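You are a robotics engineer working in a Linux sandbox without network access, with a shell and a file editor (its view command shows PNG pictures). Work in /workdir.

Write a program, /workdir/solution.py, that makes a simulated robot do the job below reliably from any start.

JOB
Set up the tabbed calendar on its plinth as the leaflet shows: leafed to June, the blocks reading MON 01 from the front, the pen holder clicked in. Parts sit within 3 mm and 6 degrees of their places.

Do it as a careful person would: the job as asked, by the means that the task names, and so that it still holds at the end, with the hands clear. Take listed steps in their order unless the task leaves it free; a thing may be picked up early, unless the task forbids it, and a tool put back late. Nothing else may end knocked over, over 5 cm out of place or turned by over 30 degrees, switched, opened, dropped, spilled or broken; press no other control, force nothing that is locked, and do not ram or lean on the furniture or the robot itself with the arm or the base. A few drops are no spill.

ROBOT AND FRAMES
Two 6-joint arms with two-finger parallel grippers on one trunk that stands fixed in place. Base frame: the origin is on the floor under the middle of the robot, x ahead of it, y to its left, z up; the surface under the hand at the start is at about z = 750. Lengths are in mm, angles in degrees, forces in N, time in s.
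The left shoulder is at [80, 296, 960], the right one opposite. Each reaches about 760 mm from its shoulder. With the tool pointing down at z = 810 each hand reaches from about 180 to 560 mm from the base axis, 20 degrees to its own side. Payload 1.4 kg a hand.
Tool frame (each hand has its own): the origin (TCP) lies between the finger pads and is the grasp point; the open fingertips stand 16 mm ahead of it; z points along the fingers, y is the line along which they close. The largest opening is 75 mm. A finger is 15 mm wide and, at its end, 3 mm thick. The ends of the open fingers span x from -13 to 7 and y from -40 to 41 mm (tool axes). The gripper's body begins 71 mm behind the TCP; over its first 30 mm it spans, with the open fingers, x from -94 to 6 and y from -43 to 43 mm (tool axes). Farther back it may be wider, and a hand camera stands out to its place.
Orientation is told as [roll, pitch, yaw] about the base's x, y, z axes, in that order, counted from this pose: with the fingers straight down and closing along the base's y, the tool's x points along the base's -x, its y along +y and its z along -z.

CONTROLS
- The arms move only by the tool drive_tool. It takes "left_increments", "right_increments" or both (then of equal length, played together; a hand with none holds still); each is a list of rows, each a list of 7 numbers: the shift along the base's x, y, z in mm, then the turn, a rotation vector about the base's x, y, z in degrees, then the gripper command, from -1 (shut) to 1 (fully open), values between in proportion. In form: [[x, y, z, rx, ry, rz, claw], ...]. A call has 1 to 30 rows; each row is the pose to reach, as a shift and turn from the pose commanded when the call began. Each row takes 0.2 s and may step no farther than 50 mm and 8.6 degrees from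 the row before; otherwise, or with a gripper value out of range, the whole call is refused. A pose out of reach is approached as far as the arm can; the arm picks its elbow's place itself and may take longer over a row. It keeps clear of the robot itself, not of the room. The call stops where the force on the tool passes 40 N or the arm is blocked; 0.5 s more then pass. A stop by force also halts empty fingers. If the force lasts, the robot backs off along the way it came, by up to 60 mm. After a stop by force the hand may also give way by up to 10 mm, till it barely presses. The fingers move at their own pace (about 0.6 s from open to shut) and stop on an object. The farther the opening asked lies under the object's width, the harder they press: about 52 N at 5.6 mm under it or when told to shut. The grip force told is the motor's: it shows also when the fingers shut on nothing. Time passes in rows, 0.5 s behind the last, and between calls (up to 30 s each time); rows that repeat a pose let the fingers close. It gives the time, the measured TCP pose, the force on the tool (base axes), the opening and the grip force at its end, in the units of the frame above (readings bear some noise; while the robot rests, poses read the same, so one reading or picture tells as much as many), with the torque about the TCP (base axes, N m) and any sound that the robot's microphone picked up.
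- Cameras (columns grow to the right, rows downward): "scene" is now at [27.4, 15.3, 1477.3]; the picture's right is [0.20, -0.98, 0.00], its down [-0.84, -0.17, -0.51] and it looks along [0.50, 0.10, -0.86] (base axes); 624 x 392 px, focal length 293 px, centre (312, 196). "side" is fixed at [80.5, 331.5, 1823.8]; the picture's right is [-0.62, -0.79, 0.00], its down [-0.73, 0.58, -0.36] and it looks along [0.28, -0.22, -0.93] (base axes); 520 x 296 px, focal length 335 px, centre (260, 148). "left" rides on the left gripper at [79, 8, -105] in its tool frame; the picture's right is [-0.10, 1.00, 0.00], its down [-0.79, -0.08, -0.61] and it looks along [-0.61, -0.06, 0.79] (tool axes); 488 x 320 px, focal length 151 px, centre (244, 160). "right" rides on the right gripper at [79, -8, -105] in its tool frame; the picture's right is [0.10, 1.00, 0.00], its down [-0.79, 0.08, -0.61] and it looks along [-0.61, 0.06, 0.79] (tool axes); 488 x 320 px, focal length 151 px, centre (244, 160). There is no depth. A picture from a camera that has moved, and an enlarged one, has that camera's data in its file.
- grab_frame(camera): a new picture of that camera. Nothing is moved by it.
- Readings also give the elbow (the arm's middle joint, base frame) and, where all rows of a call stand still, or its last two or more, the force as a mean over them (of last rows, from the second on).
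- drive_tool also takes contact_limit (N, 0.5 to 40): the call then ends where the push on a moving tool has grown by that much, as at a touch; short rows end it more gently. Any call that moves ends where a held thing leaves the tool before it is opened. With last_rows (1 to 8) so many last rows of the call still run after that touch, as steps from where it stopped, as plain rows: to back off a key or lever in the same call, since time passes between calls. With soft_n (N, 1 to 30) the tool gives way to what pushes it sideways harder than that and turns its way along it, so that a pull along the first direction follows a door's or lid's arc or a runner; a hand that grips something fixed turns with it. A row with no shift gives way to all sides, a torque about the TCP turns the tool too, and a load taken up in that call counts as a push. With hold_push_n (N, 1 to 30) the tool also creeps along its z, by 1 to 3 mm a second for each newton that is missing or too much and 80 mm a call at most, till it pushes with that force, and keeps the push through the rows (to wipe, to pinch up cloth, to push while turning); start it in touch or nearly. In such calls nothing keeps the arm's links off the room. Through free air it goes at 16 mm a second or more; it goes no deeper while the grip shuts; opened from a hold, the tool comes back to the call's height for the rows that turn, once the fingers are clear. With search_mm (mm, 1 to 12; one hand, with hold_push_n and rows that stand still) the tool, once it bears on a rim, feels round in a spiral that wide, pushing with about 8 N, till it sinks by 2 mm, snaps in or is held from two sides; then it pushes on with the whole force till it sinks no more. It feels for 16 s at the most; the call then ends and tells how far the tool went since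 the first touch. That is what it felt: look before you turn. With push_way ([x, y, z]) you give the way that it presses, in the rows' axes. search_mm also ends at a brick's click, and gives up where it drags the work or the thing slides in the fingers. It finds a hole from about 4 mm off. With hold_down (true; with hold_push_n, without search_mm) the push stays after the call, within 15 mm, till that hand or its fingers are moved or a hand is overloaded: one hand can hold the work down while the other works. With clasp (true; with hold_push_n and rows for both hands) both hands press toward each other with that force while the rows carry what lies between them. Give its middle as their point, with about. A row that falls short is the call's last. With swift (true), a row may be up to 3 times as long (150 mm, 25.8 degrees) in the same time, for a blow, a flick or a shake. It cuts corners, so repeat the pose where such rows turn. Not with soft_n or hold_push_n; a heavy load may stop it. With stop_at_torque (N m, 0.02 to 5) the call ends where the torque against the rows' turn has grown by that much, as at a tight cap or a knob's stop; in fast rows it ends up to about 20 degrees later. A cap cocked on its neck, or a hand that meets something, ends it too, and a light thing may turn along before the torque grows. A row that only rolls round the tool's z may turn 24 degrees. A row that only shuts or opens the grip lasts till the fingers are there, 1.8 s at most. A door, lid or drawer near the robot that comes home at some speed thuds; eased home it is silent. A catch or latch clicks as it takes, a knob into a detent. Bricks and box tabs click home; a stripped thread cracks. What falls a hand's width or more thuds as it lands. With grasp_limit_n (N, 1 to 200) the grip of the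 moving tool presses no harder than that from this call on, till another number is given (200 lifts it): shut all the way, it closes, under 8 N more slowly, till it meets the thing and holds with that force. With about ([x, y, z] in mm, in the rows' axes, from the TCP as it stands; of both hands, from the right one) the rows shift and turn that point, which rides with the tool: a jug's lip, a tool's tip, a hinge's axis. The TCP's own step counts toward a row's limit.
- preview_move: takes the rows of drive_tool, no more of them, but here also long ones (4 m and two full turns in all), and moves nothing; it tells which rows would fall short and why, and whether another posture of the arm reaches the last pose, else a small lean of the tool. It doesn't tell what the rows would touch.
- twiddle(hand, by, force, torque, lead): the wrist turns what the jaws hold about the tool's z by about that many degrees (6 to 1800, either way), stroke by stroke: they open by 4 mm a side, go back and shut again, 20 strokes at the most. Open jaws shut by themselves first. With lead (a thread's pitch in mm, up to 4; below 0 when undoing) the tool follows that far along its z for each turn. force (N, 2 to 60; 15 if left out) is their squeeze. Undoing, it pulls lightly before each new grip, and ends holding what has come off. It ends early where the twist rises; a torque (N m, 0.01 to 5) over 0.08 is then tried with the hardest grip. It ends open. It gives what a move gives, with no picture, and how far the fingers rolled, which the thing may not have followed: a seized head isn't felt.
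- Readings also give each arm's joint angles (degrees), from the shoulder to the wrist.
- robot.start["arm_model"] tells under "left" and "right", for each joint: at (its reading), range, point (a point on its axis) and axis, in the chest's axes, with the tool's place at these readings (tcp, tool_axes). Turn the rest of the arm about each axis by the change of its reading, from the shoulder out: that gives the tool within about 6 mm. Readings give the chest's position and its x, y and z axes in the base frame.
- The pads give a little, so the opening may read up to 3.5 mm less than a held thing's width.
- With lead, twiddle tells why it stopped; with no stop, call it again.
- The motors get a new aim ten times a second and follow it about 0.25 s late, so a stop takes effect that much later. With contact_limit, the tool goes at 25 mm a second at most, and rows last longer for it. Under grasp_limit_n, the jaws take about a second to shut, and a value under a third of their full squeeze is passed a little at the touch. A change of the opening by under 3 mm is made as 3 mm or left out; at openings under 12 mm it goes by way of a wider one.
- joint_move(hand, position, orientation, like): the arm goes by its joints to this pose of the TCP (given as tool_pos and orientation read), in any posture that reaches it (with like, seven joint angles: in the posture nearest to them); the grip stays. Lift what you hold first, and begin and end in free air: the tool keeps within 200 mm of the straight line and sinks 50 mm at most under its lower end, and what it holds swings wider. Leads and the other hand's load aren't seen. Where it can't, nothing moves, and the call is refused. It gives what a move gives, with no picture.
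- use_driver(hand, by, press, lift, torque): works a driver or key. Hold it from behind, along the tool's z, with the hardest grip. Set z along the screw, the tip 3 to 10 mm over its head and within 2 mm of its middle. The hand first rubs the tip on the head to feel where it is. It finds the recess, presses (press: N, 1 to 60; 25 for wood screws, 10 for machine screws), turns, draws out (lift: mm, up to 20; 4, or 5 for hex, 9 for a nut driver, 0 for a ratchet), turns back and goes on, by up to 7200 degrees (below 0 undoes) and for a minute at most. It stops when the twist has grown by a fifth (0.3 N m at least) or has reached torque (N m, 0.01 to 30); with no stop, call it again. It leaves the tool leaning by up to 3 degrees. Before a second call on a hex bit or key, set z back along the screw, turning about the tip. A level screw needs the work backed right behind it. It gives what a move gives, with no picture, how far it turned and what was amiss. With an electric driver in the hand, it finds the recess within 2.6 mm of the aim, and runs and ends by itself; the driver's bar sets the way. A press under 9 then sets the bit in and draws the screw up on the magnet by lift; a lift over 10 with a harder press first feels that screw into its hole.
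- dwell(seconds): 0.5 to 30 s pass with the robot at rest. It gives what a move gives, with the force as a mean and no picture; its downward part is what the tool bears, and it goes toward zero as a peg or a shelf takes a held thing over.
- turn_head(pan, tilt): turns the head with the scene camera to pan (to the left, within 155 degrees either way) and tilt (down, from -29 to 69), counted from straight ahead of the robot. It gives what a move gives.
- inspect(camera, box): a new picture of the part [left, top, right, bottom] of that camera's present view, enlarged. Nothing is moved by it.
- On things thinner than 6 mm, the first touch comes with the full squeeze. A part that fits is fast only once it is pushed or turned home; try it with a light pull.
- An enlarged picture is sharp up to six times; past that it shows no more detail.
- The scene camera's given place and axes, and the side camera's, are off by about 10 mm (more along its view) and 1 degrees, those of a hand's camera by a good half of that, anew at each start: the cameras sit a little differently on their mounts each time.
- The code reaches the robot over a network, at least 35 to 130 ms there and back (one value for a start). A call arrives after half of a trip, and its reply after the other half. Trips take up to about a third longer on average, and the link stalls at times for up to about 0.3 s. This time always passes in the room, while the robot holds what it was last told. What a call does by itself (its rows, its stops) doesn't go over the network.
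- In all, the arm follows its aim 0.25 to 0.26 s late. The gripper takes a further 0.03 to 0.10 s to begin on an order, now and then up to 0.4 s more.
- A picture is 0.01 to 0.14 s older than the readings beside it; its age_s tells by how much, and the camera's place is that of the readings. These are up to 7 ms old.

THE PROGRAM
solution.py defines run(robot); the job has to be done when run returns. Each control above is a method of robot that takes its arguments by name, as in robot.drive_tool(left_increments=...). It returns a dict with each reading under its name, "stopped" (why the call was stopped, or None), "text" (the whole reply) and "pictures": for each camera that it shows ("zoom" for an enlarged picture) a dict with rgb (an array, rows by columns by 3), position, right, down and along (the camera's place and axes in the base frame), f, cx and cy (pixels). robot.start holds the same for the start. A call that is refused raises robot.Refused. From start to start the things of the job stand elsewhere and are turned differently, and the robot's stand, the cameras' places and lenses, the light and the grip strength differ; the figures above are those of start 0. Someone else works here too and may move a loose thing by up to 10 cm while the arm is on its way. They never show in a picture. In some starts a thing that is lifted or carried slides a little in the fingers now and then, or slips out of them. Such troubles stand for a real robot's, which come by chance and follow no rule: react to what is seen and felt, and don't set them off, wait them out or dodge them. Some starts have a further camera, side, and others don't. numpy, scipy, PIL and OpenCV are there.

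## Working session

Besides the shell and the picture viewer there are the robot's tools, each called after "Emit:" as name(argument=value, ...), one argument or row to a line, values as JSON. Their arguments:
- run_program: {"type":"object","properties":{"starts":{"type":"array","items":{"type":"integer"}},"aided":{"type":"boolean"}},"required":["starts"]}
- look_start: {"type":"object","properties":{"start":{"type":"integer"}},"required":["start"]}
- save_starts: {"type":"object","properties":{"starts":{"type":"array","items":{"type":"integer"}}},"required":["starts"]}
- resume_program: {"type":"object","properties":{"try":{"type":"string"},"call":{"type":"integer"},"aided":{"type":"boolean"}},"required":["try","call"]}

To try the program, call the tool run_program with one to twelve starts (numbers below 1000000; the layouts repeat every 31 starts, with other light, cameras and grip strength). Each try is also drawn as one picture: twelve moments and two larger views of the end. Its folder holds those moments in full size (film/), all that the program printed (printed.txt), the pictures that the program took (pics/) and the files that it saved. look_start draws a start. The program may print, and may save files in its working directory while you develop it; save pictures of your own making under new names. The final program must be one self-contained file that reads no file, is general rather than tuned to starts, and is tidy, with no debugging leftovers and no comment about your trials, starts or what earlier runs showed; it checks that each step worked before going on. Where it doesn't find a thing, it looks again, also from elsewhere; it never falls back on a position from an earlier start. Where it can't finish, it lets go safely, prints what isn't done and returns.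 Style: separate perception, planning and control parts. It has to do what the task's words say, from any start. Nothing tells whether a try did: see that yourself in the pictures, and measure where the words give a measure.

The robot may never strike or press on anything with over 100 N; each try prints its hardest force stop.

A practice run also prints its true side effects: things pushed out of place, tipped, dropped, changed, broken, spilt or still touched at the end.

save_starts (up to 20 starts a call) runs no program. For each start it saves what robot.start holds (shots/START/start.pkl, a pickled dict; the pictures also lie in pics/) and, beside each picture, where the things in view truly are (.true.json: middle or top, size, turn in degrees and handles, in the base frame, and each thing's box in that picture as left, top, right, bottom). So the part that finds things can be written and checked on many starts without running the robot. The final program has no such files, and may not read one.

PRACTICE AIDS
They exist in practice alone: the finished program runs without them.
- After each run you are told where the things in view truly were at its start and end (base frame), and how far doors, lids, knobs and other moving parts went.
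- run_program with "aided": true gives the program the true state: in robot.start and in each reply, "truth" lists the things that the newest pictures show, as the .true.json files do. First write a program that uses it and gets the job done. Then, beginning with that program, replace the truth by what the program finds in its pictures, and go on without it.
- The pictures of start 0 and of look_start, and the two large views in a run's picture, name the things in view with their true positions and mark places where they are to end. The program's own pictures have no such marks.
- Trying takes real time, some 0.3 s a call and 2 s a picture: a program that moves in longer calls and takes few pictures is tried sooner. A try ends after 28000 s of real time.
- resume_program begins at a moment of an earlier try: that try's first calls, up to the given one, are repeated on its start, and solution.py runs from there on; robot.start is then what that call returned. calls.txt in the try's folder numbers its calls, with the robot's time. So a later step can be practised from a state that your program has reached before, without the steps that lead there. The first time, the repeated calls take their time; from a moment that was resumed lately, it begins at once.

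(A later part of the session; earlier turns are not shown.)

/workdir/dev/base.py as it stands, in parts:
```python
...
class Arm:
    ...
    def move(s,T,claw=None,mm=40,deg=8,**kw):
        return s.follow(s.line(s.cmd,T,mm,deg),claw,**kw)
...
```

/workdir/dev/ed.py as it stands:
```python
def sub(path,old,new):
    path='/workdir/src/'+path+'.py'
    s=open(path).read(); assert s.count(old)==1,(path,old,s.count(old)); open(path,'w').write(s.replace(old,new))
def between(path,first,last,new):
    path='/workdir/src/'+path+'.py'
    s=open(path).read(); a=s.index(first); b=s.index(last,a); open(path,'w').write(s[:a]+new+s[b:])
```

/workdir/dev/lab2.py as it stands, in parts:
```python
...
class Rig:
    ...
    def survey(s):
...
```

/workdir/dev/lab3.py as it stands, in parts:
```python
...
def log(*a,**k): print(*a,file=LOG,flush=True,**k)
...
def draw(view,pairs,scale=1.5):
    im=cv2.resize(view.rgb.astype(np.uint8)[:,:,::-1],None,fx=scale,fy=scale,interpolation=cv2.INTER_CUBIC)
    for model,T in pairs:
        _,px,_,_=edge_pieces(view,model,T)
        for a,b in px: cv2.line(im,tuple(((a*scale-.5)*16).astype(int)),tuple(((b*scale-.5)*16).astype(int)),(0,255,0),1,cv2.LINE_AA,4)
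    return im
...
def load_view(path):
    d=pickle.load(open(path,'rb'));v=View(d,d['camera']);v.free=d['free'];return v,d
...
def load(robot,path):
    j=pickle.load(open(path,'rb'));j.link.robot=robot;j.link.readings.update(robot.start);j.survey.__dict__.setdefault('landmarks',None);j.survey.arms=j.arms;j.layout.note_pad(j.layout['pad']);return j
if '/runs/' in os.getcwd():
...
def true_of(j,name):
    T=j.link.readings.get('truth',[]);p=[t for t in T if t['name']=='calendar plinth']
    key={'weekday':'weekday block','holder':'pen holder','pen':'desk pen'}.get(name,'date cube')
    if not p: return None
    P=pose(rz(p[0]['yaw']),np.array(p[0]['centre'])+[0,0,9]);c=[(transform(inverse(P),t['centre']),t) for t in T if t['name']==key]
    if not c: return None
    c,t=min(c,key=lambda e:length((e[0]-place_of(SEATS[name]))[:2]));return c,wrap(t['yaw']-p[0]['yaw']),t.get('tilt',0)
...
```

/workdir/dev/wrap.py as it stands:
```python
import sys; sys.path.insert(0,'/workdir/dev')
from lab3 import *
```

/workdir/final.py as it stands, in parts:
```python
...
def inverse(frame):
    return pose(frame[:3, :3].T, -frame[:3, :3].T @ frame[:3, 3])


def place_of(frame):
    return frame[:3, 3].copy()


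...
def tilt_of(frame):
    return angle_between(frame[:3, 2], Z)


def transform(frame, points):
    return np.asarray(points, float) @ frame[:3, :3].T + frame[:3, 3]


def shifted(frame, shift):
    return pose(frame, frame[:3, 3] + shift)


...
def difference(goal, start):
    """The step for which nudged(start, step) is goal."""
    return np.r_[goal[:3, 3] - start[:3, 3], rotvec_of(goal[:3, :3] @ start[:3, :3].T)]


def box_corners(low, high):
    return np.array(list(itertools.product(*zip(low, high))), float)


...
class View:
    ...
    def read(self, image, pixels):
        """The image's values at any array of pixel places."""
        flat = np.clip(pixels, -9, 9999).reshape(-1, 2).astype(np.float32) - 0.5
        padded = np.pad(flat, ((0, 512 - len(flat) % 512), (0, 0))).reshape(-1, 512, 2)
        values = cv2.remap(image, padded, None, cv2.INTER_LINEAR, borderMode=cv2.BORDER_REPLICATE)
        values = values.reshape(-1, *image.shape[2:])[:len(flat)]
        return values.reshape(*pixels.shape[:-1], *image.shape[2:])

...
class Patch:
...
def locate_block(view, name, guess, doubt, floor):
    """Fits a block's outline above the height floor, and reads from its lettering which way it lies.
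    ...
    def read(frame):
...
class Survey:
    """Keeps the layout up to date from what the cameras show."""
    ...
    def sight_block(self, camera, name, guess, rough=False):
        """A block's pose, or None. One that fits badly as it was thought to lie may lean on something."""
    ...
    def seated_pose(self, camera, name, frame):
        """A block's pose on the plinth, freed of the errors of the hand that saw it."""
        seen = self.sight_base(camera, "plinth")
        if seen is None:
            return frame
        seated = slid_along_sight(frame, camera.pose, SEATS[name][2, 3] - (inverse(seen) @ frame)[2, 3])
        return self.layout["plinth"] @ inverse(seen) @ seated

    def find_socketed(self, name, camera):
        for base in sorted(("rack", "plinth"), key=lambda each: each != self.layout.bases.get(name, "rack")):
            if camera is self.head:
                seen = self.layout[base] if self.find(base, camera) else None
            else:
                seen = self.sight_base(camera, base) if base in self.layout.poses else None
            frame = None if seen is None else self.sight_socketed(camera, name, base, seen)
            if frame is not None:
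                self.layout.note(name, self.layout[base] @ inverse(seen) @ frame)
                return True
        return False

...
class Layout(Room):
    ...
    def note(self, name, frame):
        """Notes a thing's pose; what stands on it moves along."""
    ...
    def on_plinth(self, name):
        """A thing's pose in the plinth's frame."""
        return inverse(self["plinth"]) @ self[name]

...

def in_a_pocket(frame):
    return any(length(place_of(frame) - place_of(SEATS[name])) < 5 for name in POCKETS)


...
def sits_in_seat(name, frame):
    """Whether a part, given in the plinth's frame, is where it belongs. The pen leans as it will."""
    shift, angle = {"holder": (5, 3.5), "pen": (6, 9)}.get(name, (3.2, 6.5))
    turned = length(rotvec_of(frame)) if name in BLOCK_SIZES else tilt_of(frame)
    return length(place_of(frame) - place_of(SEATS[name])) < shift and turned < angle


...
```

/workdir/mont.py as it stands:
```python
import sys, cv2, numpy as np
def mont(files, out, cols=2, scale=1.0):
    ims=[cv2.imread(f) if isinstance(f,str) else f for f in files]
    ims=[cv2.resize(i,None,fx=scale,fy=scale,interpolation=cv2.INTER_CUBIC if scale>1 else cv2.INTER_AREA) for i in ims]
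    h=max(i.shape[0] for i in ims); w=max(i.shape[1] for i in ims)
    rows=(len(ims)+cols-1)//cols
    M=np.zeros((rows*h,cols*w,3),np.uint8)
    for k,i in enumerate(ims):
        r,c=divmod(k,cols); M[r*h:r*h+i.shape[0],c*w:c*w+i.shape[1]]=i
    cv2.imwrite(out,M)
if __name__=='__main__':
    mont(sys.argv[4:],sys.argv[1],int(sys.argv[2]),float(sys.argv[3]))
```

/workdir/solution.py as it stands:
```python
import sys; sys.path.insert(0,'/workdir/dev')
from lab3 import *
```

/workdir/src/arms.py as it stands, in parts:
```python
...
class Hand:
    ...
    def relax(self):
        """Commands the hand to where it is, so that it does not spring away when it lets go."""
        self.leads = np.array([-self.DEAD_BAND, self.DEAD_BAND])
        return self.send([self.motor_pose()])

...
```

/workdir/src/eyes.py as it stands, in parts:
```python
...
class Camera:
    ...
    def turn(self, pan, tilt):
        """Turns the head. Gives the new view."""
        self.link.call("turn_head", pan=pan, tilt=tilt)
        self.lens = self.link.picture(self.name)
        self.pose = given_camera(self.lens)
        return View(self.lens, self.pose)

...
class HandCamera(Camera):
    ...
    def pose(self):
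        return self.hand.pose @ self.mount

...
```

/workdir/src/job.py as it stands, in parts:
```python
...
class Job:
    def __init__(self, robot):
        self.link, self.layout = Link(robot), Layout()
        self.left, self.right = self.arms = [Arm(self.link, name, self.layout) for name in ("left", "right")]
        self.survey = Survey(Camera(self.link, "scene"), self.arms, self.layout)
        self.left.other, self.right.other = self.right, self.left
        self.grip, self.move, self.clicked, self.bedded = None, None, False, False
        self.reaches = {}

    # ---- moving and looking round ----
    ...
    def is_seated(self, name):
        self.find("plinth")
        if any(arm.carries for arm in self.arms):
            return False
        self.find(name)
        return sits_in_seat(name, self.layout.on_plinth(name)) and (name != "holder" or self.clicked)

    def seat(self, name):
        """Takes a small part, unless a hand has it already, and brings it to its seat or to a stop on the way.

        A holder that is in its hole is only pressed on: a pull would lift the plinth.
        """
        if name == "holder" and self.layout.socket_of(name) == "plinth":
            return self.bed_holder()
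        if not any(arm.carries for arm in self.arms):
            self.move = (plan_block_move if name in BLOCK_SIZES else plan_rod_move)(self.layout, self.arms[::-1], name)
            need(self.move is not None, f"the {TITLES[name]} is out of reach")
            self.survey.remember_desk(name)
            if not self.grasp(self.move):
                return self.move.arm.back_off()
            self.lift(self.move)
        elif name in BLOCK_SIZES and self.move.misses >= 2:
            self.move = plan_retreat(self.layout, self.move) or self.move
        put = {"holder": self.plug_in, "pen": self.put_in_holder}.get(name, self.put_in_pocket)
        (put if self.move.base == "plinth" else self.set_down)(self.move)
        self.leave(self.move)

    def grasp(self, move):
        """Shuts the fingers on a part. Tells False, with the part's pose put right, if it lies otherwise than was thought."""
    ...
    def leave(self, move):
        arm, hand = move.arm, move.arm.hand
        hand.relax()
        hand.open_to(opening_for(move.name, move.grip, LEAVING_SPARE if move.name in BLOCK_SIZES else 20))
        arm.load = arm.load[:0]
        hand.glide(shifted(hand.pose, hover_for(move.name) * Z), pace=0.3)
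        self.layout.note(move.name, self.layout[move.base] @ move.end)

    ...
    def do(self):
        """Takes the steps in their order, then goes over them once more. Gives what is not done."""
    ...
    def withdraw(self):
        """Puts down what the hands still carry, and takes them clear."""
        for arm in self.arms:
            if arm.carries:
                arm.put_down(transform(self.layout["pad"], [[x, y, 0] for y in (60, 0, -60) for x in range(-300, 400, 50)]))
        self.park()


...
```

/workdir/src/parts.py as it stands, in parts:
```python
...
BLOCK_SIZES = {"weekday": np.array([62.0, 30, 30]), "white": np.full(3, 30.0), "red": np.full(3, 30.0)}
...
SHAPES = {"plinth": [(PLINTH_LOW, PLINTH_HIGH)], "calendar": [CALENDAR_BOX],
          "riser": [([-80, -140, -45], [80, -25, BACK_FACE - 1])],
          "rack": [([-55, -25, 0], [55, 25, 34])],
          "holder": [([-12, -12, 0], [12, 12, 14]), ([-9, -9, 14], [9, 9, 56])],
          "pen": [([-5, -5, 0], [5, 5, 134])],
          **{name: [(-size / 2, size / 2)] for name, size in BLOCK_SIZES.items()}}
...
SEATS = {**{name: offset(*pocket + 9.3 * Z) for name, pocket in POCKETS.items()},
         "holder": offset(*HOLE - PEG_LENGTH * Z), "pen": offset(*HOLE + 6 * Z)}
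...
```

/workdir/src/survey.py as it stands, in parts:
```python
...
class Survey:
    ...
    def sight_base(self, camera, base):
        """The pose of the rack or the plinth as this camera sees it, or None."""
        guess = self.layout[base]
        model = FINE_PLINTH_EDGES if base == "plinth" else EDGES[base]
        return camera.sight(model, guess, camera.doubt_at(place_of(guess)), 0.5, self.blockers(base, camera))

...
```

```bash
cd /workdir; cat > /tmp/e.py <<'E'
from ed import *
sub('survey','''    def find_socketed(self, name, camera):''','''    def sits_askew(self, camera, name):
        """Whether a hand's near view shows a block leaning on the rim of its pocket; the head tells that poorly."""
        frame = self.sight_block(camera, name, self.layout[name])
        if frame is not None:
            self.layout.note(name, self.seated_pose(camera, name, frame))
        return tilt_of(self.layout.on_plinth(name)) > 3.5

    def find_socketed(self, name, camera):''')
sub('job','''        self.leave(self.move)
''','''        self.leave(self.move)
        self.askew[name] = name in BLOCK_SIZES and self.move.base == "plinth" and self.survey.sits_askew(self.move.arm.camera, name)
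''')
sub('job',"        self.reaches = {}\n","        self.reaches, self.askew = {}, {}\n")
sub('job','''        return sits_in_seat(name, self.layout.on_plinth(name)) and (name != "holder" or self.clicked)''','''        return sits_in_seat(name, self.layout.on_plinth(name)) and (self.clicked if name == "holder" else not self.askew.get(name))''')
E
./py /tmp/e.py
cat >> dev/lab3.py <<'E'
if '/runs/' in os.getcwd():
    _sa=Survey.sits_askew
    def sits_askew(s,camera,name):
        DUMP[0]=1;r=_sa(s,camera,name);DUMP[0]=0;J=type('J',(),dict(link=s.head.link));t=true_of(J,name)
        log('## askew',name,r,difference(s.layout.on_plinth(name),SEATS[name]),'true',t and (t[0]-place_of(SEATS[name]),t[1:]));return r
    Survey.sits_askew=sits_askew
E
sed -i "s/j.survey.arms=j.arms;/j.survey.arms=j.arms;j.__dict__.setdefault('askew',{});/" dev/lab3.py
cp dev/wrap.py solution.py; cat >> solution.py <<'E'

def run(robot):
    j=load(robot,'/workdir/runs/108_start125/hover_199.pkl');m=j.move;a=m.arm
    a.load=a.load[:0];a.hand.claw=a.hand.opening/37.5-1;a.hand.relax()
    j.layout.note(m.name,j.layout[m.base]@m.end)
    j.askew[m.name]=j.survey.sits_askew(a.camera,m.name)
    print(j.do());j.withdraw()
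E
grep -n "def relax" -A10 src/arms.py; grep -n "def open_to" -A14 src/arms.py; grep -n "def send" -A22 src/arms.py
```

```text
306:    def relax(self):
307-        """Commands the hand to where it is, so that it does not spring away when it lets go."""
308-        self.leads = np.array([-self.DEAD_BAND, self.DEAD_BAND])
309-        return self.send([self.motor_pose()])
310-
311-    def open_to(self, opening, **options):
312-        self.claw = float(np.clip(2 * opening / FULL_OPENING - 1, -1, 1))
313-        return self.send([self.aim], **options)
311:    def open_to(self, opening, **options):
312-        self.claw = float(np.clip(2 * opening / FULL_OPENING - 1, -1, 1))
313-        return self.send([self.aim], **options)
172:    def send(self, aims, **options):
173-        """Drives the motors through these poses. Tells whether the last one was commanded."""
174-        rows, self.halted = [], None
175-        for aim in aims:
176-            before = rows[-1] if rows else self.aim
177-            step = difference(aim, before)
178-            count = int(max(length(step[:3]) / 49, length(step[3:]) / 8.4)) + 1
179-            rows += [nudged(before, step * (k + 1) / count) for k in range(count)]
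180-        for first in range(0, len(rows), 18):
181-            part = rows[first:first + 18]
182-            increments = [[*map(float, difference(row, self.aim)), self.claw] for row in part]
183-            reply = self.link.call("drive_tool", **{f"{self.name}_increments": increments}, **options)
184-            self.halted = reply["stopped"] or next((key for key in reply if "out of reach" in key), None)
185-            self.aim = self.motor_pose() if self.halted else part[-1]
186-            if self.halted and not reply["stopped"]:
187-                self.stay()
188-            if self.halted:
189-                return False
190-        return True
191-
192-    def stay(self):
193-        """Makes the measured pose the commanded one, which is not known once a row has fallen short."""
194-        with contextlib.suppress(self.link.robot.Refused):
```

```bash
cd /workdir; sed -n 192,200p src/arms.py; sed -i 's/a.hand.relax()/a.hand.aim=a.hand.motor_pose();a.hand.stay()/' solution.py
```

```text
    def stay(self):
        """Makes the measured pose the commanded one, which is not known once a row has fallen short."""
        with contextlib.suppress(self.link.robot.Refused):
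            self.link.call("joint_move", hand=self.name, position=self.reading("tool_pos").tolist(),
                           orientation=self.reading("orientation").tolist(), like=self.reading("joint angles").tolist())

    def follow(self, path, learn=True, **options):
        """Takes the joints along a path, each commanded ahead by the lead that its friction needs."""
        at, aims = self.joints, []
```

Emit:
resume_program(
  try="108_start125",
  call=208,
  aided=true,
)

```text
start 125: the program ran to its end; ended at 560 s after 194 calls; force stops 0; side effects: none; picture: runs/109_start125/film.png
truly, at the start (base frame, mm): calendar plinth middle [446.0, 68.0, 764.0], turned -94.0 degrees; date cube middle [398.0, -157.0, 770.0], turned -68.0 degrees; tabbed calendar middle [426.0, 386.0, 794.0], turned -90.0 degrees; weekday block middle [357.0, -223.0, 770.0], turned -82.0 degrees; date cube middle [472.0, -331.0, 770.0], turned 153.0 degrees; desk pen middle [526.0, -244.0, 827.0], turned -90.0 degrees; pen holder middle [527.0, -186.0, 807.0], turned -90.0 degrees; desk pad middle [429.0, 86.0, 752.0], turned -90.0 degrees; pen middle [440.0, -610.0, 755.0], turned -10.0 degrees; back board middle [415.0, 386.0, 792.0], turned to -0.0 degrees (shut 0.0, open 28.0); tabbed january leaf middle [435.0, 384.0, 798.0], turned to -0.0 degrees (shut 0.0, open 329.0); tabbed march leaf middle [436.0, 384.0, 798.0], turned to -0.0 degrees (shut 0.0, open 329.0); tabbed may leaf middle [436.0, 384.0, 797.0], turned to -0.0 degrees (shut 0.0, open 329.0); tabbed july leaf middle [436.0, 384.0, 797.0], turned to -0.0 degrees (shut 0.0, open 329.0); tabbed september leaf middle [437.0, 384.0, 796.0], turned to -0.0 degrees (shut 0.0,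 open 329.0); tabbed november leaf middle [437.0, 384.0, 796.0], turned to -0.0 degrees (shut 0.0, open 329.0)
truly, at the end (base frame, mm): calendar plinth middle [446.0, 68.0, 764.0], turned -94.0 degrees; date cube middle [398.0, -157.0, 770.0], turned -68.0 degrees; tabbed calendar middle [596.0, 71.0, 805.0], turned -94.0 degrees; weekday block middle [389.0, 153.0, 785.0], turned -94.0 degrees; date cube middle [472.0, -331.0, 770.0], turned 153.0 degrees; desk pen middle [526.0, -244.0, 827.0], turned -90.0 degrees; pen holder middle [527.0, -186.0, 807.0], turned -90.0 degrees; memo block middle [455.0, 386.0, 773.0], turned -91.0 degrees; pen middle [400.0, -655.0, 755.0], turned 5.0 degrees; pen middle [440.0, -610.0, 755.0], turned -10.0 degrees; highlighter middle [420.0, -705.0, 759.0], turned -4.0 degrees
truly, parts that move: back board turns from 0 (shut) to 28 (open) degrees: -0 at the start, -0 to 27.7 on the way, 0.6 at the end; tabbed january leaf turns from 0 (shut) to 329 (open) degrees: -0 at the start, -0 to 330.2 on the way, 329.5 at the end; tabbed march leaf turns from 0 (shut) to 329 (open) degrees: -0 at the start, -0 to 330 on the way, 329.5 at the end; tabbed may leaf turns from 0 (shut) to 329 (open) degrees: -0 at the start, -0 to 329.5 on the way, 329.5 at the end; tabbed july leaf turns from 0 (shut) to 329 (open) degrees: -0 at the start, -0 to -0 on the way, -0 at the end; tabbed september leaf turns from 0 (shut) to 329 (open) degrees: -0 at the start, -0 to -0 on the way, -0 at the end; tabbed november leaf turns from 0 (shut) to 329 (open) degrees: -0 at the start, -0 to -0 on the way, -0 at the end; tabbed february leaf turns from 0 (shut) to 329 (open) degrees: -0 at the start, -0 to 330 on the way, 329.5 at the end
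Trouble: the calendar is nowhere to be seen.
Trouble: the calendar is nowhere to be seen.
Trouble: the calendar is nowhere to be seen.
Trouble: the calendar is nowhere to be seen.
Trouble: the calendar is nowhere to be seen.
Trouble: the calendar is nowhere to be seen.
Trouble: the calendar is nowhere to be seen.
['standing the calendar in the grooves', 'leafing to June', 'centring the calendar', 'seating the weekday block', 'seating the white cube', 'seating the red cube', 'seating the pen holder', 'seating the desk pen']
```

```bash
cd /workdir; grep -B5 "## askew" runs/109_start125/log.txt | cut -c1-150; grep "^## \(is_seated_weekday\|TROUBLE\|seat_w\)" runs/109_start125/log.txt | cut -c1-150; cd runs/109_start125; ls dbg*
```

```text
 [1] sight_block_weekday 0.69 26 [-2.2 -3.3  2.3 -5.5  1.   2.5] wk 0.61
 [2] sight_base 0.63 28 [-0.8  1.8  1.8  0.9 -0.1 -0. ] wk 0.6
## askew weekday False [-3.4 -0.5 -0.1  0.2  3.2  0.5] true (array([-1.2, -0.4,  2.7]), (0.0, 6))
## TROUBLE calendar_stands the calendar is nowhere to be seen call 33 t 326.5 [0.0, 35.9]
## TROUBLE calendar_stands the calendar is nowhere to be seen call 58 t 364.6 [0.0, 35.9]
## TROUBLE calendar_stands the calendar is nowhere to be seen call 83 t 403.1 [0.0, 35.9]
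## TROUBLE calendar_stands the calendar is nowhere to be seen call 108 t 440.6 [0.0, 35.9]
## TROUBLE calendar_stands the calendar is nowhere to be seen call 135 t 481.2 [0.0, 35.9]
## TROUBLE calendar_stands the calendar is nowhere to be seen call 164 t 519.7 [0.0, 35.9]
## TROUBLE calendar_stands the calendar is nowhere to be seen call 193 t 559.8 [0.0, 35.9]
dbg_001_sight_block_weekday.jpg
dbg_002_sight_base.jpg
dbg_004_find_by_print.jpg
dbg_005_find_by_print.jpg
dbg_006_find_by_print.jpg
dbg_007_find_by_print.jpg
dbg_008_find_by_print.jpg
dbg_009_find_by_print.jpg
dbg_010_find_by_print.jpg
dbg_011_find_by_print.jpg
dbg_012_find_by_print.jpg
dbg_013_find_by_print.jpg
dbg_014_find_by_print.jpg
dbg_015_trouble_head.jpg
dbg_016_find_by_print.jpg
dbg_017_find_by_print.jpg
dbg_018_find_by_print.jpg
dbg_019_find_by_print.jpg
dbg_020_find_by_print.jpg
dbg_021_find_by_print.jpg
dbg_022_find_by_print.jpg
dbg_023_find_by_print.jpg
dbg_024_find_by_print.jpg
dbg_025_trouble_head.jpg
dbg_026_find_by_print.jpg
dbg_027_find_by_print.jpg
dbg_028_find_by_print.jpg
dbg_029_find_by_print.jpg
dbg_030_find_by_print.jpg
dbg_031_find_by_print.jpg
dbg_032_find_by_print.jpg
dbg_033_find_by_print.jpg
dbg_034_find_by_print.jpg
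dbg_035_trouble_head.jpg
dbg_036_find_by_print.jpg
dbg_037_find_by_print.jpg
dbg_038_find_by_print.jpg
dbg_039_find_by_print.jpg
dbg_040_find_by_print.jpg
dbg_041_find_by_print.jpg
dbg_042_find_by_print.jpg
dbg_043_find_by_print.jpg
dbg_044_find_by_print.jpg
dbg_045_trouble_head.jpg
dbg_046_find_by_print.jpg
dbg_047_find_by_print.jpg
dbg_048_find_by_print.jpg
dbg_049_find_by_print.jpg
dbg_050_find_by_print.jpg
dbg_051_find_by_print.jpg
dbg_052_find_by_print.jpg
dbg_053_find_by_print.jpg
dbg_054_find_by_print.jpg
dbg_055_find_by_print.jpg
dbg_056_find_by_print.jpg
dbg_057_trouble_head.jpg
dbg_058_find_by_print.jpg
dbg_059_find_by_print.jpg
dbg_060_find_by_print.jpg
dbg_061_find_by_print.jpg
dbg_062_find_by_print.jpg
dbg_063_find_by_print.jpg
dbg_064_find_by_print.jpg
dbg_065_find_by_print.jpg
dbg_066_find_by_print.jpg
dbg_067_find_by_print.jpg
dbg_068_find_by_print.jpg
dbg_069_find_by_print.jpg
dbg_070_find_by_print.jpg
dbg_071_trouble_head.jpg
dbg_072_find_by_print.jpg
dbg_073_find_by_print.jpg
dbg_074_find_by_print.jpg
dbg_075_find_by_print.jpg
dbg_076_find_by_print.jpg
dbg_077_find_by_print.jpg
dbg_078_find_by_print.jpg
dbg_079_find_by_print.jpg
dbg_080_find_by_print.jpg
dbg_081_find_by_print.jpg
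dbg_082_find_by_print.jpg
dbg_083_find_by_print.jpg
dbg_084_find_by_print.jpg
dbg_085_trouble_head.jpg
```

```bash
cd /workdir; ./tr 109_start125 0 10 | cut -c1-200; sed -n 4,9p runs/109_start125/log.txt | cut -c1-160; grep -n "def swing" -A12 src/arms.py; cd runs/109_start125;  python3 ../../mont.py /tmp/m.png 3 0.8 dbg_001* dbg_002* dbg_015*
```

```text
1 278.3 r 0 stay [384.1, 162.5, 852.4] [-5.5, -37.5, 91.2] w 35.9 0.0 F [-1.8, -2.7, -0.6] 
4 280.1 l 2 do/swing [259.6, 492.7, 1011.8] [-1.1, -5.4, 2.0] w 0.0 39.5 F [-0.3, 0.9, 1.5] 
5 284.4 r 18 do/swing [386.2, -436.4, 983.8] [-5.3, -11.7, 22.8] w 35.9 0.2 F [-0.1, 1.4, -0.7] 
6 286.2 r 6 do/swing [238.2, -505.6, 1016.0] [-4.0, -3.4, 2.6] w 35.9 0.0 F [-0.1, 1.3, -0.7] 
10 292.9 r 14 cameras/go [563.9, -296.5, 904.3] [10.9, 11.7, -91.2] w 35.9 0.0 F [-8.4, 1.3, -1.6] 
## is_ready True [-1.5  0.2 -0. ] m5 call 6 t 286.2 bloc[-1.2 -0.4  2.7] 0/6
 [3] sight_large_plinth 0.7 72 [-0.1 -0.1 -0.1 -0.   0.   0. ] wk 0.61
## plinth_is_handy True [-1.5  0.2 -0. ] m5 call 7 t 286.2 bloc[-1.2 -0.4  2.7] 0/6
 [4] find_by_print 0.11 16 [13.9 -3.9 15.8 -0.9  1.  -0.1] wk 0.05
 [5] find_by_print 0.0 0 [0. 0. 0. 0. 0. 0.] wk 0.0
 [6] find_by_print 0.0 0 [0. 0. 0. 0. 0. 0.] wk 0.0
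246:    def swing(self, goal, pace=1.0, **options):
247-        end = self.joints_for(goal, self.joints)
248-        return end is not None and self.follow(self.path_over([end], pace), **options)
249-
250-    def settle(self, goal, point=None, within=FINE, tries=7):
251-        """Brings a point of the tool frame to its place, moving only the joints that help.
252-
253-        within gives the error to put up with: three shifts and three turns, in the base axes.
254-        """
255-        carried = offset(*(FINGERTIP if point is None else point))
256-        weights = 1 / np.array(within, float)
257-        for attempt in range(tries + 1):
258-            joints = self.joints
```

View /tmp/m.png

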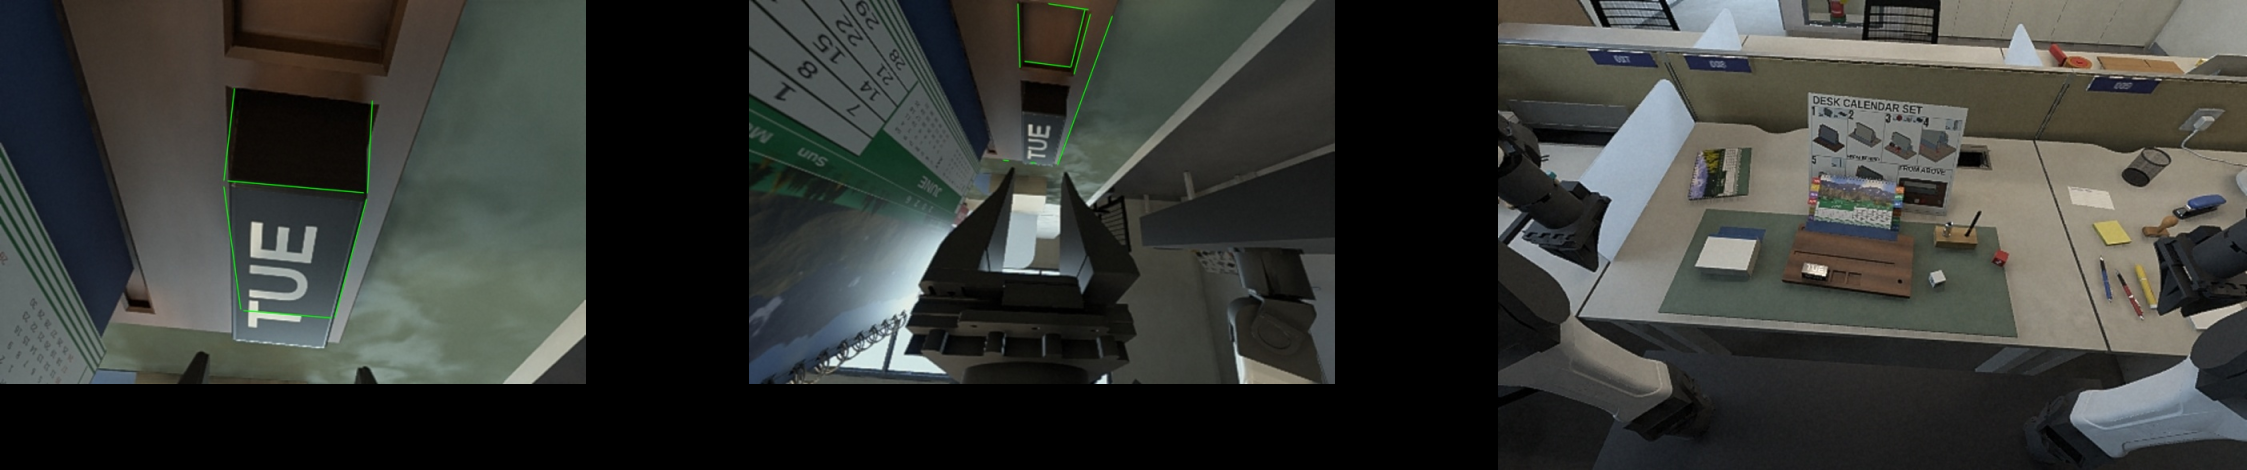

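```bash
cd /workdir; cat > /tmp/a.py <<'E'
from lab3 import *
v,d=load_view('runs/109_start125/view_001.pkl');v2,d2=load_view('runs/109_start125/view_002.pkl')
P=d2['frame'];name='weekday';print(d['doubt'])
def leanings(name):
    yield SEATS[name]
    for way in (X,-X,Y,-Y):
        span=abs(way@BLOCK_SIZES[name])
        yield shifted(SEATS[name],2.9*Z+2*way)@pose(turn(np.degrees(5.7/span)*np.cross(way,Z)))
ims=[]
for h in leanings(name):
    t=time.time();fit,r=locate_block(v,name,P@h,np.array([1.5,1.5,1,1.2,1.2,1.5]),(P@h)[2,3]-h[2,3]+1.5)
    print(difference(h,SEATS[name]),round(fit.support,2),fit.count,round(r,2),difference(inverse(P)@fit.frame,SEATS[name]),round(time.time()-t,1))
    ims.append(draw(v,[(EDGES[name],fit.frame)],1))
for lean in(0,1):
    fit,r=locate_block(v,name,d['guess'],d['doubt']+lean*np.array([0,0,1,5,5,1]),PLINTH_TOP+1.5)
    print(round(fit.support,2),fit.count,round(r,2),difference(inverse(P)@fit.frame,SEATS[name]))
ims.append(draw(v,[(EDGES[name],fit.frame)],1))
cv2.imwrite('/tmp/m.png',np.vstack([np.hstack(ims[:3]),np.hstack(ims[3:])]))
E
./py /tmp/a.py
```

```text
[6.3 6.2 4.6 4.  4.  5. ]
[0. 0. 0. 0. 0. 0.] 0.87 34 1.12 [-0.5 -0.5  2.4 -0.1  3.   0.4] 0.1
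[ 2.   0.   2.9  0.  -5.3  0. ] 0.58 26 0.93 [ 2.5 -0.6  2.3 -0.7 -2.1  1.5] 0.1
[-2.   0.   2.9  0.   5.3  0. ] 0.79 34 1.2 [-0.7 -0.5  2.5 -0.1  4.2  0.3] 0.1
[ 0.   2.   2.9 10.9  0.   0. ] 0.78 35 0.93 [2.2 1.2 4.1 6.8 2.4 0.3] 0.1
[  0.   -2.    2.9 -10.9   0.    0. ] 0.66 26 0.77 [  0.1  -2.6   3.4 -10.    3.3   0.9] 0.3
0.87 34 1.19 [ 0.3 -0.4  2.8  0.2  3.2  0.5]
0.88 38 1.19 [ 0.2 -0.4  2.7  0.   3.3  0.5]
```

View /tmp/m.png

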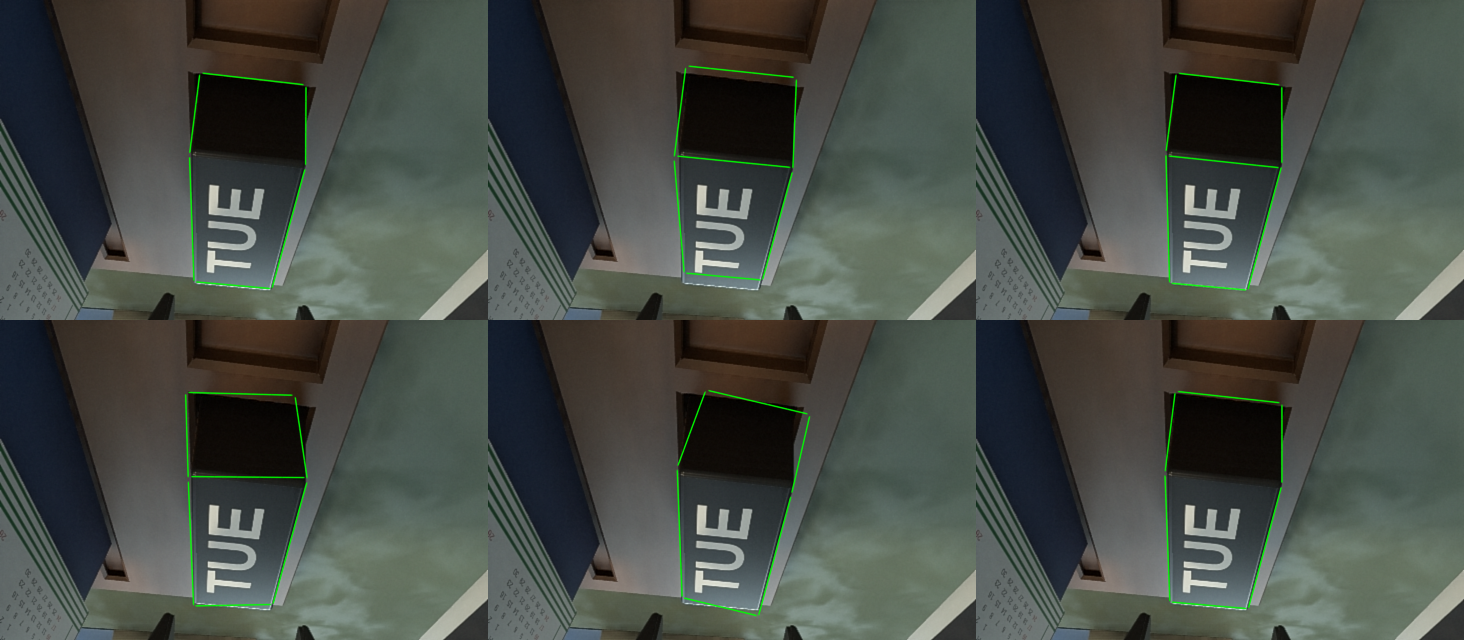

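```bash
cd /workdir; cat > /tmp/e.py <<'E'
from ed import *
between('survey','    def sits_askew','> 3.5\n','''    def sits_askew(self, camera, name):
        """Whether a hand's near view shows a block leaning on the rim of its pocket; the head tells that poorly."""
        block, plinth = self.sight_block(camera, name, self.layout[name]), self.sight_base(camera, "plinth")
        return block is not None and plinth is not None and corner_rise(name, inverse(plinth) @ block) > 3.5
''')
sub('plans','''def in_a_pocket(frame):''','''def corner_rise(name, frame):
    """How far a block's most raised corner stands above its place, given its pose in the plinth's frame."""
    corners = box_corners(*SHAPES[name][0])
    return float((transform(frame, corners) - transform(SEATS[name], corners))[:, 2].max())


def in_a_pocket(frame):''')
E
cat dev/ed.py; ./py /tmp/e.py; grep -n "def sits_askew" -A8 src/survey.py; head -1 src/survey.py src/eyes.py src/arms.py src/room.py
python3 - <<'E'
s=open('/workdir/dev/lab3.py').read();k=s.index("    _sa=Survey.sits_askew")
s=s[:k]+'''    _sa=Survey.sits_askew
    def sits_askew(s,camera,name):
        got={};sb,sp=Survey.sight_block,Survey.sight_base
        Survey.sight_block=lambda *a:got.setdefault('b',sb(*a));Survey.sight_base=lambda *a:got.setdefault('p',sp(*a))
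        DUMP[0]=1;r=_sa(s,camera,name);DUMP[0]=0;J=type('J',(),dict(link=s.head.link));t=true_of(J,name);Survey.sight_block,Survey.sight_base=sb,sp
        j=sys._getframe(1).f_locals.get('self');out=[]
        for P in (got.get('p'),getattr(j,'base_seen',None)):
            out.append(None if P is None or got['b'] is None else f"{corner_rise(name,inverse(P)@got['b']):.1f} {difference(inverse(P)@got['b'],SEATS[name])[2:5]}")
        log('## askew',name,r,*out,'true',t and f"{(t[0]-place_of(SEATS[name]))[2]:.1f} {t[2]}");return r
    Survey.sits_askew=sits_askew
'''
open('/workdir/dev/lab3.py','w').write(s)
E
./rs
```

```text
def sub(path,old,new):
    path='/workdir/src/'+path+'.py'
    s=open(path).read(); assert s.count(old)==1,(path,old,s.count(old)); open(path,'w').write(s.replace(old,new))
def between(path,first,last,new):
    path='/workdir/src/'+path+'.py'
    s=open(path).read(); a=s.index(first); b=s.index(last,a); open(path,'w').write(s[:a]+new+s[b:])
215:    def sits_askew(self, camera, name):
216-        """Whether a hand's near view shows a block leaning on the rim of its pocket; the head tells that poorly."""
217-        block, plinth = self.sight_block(camera, name, self.layout[name]), self.sight_base(camera, "plinth")
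218-        return block is not None and plinth is not None and corner_rise(name, inverse(plinth) @ block) > 3.5
219-> 3.5
220-
221-    def find_socketed(self, name, camera):
222-        for base in sorted(("rack", "plinth"), key=lambda each: each != self.layout.bases.get(name, "rack")):
223-            if camera is self.head:
==> src/survey.py <==
from cell import *

==> src/eyes.py <==
from arms import *

==> src/arms.py <==
from parts import *

==> src/room.py <==
from eyes import *
```

```bash
cd /workdir; sed -i '219d' src/survey.py; sed -n 213,221p src/survey.py; echo 'from lab3 import *' > /tmp/c.py; ./py /tmp/c.py; cp -r src backup/src_1600
```

```text
        return self.layout["plinth"] @ inverse(seen) @ seated

    def sits_askew(self, camera, name):
        """Whether a hand's near view shows a block leaning on the rim of its pocket; the head tells that poorly."""
        block, plinth = self.sight_block(camera, name, self.layout[name]), self.sight_base(camera, "plinth")
        return block is not None and plinth is not None and corner_rise(name, inverse(plinth) @ block) > 3.5

    def find_socketed(self, name, camera):
        for base in sorted(("rack", "plinth"), key=lambda each: each != self.layout.bases.get(name, "rack")):
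```

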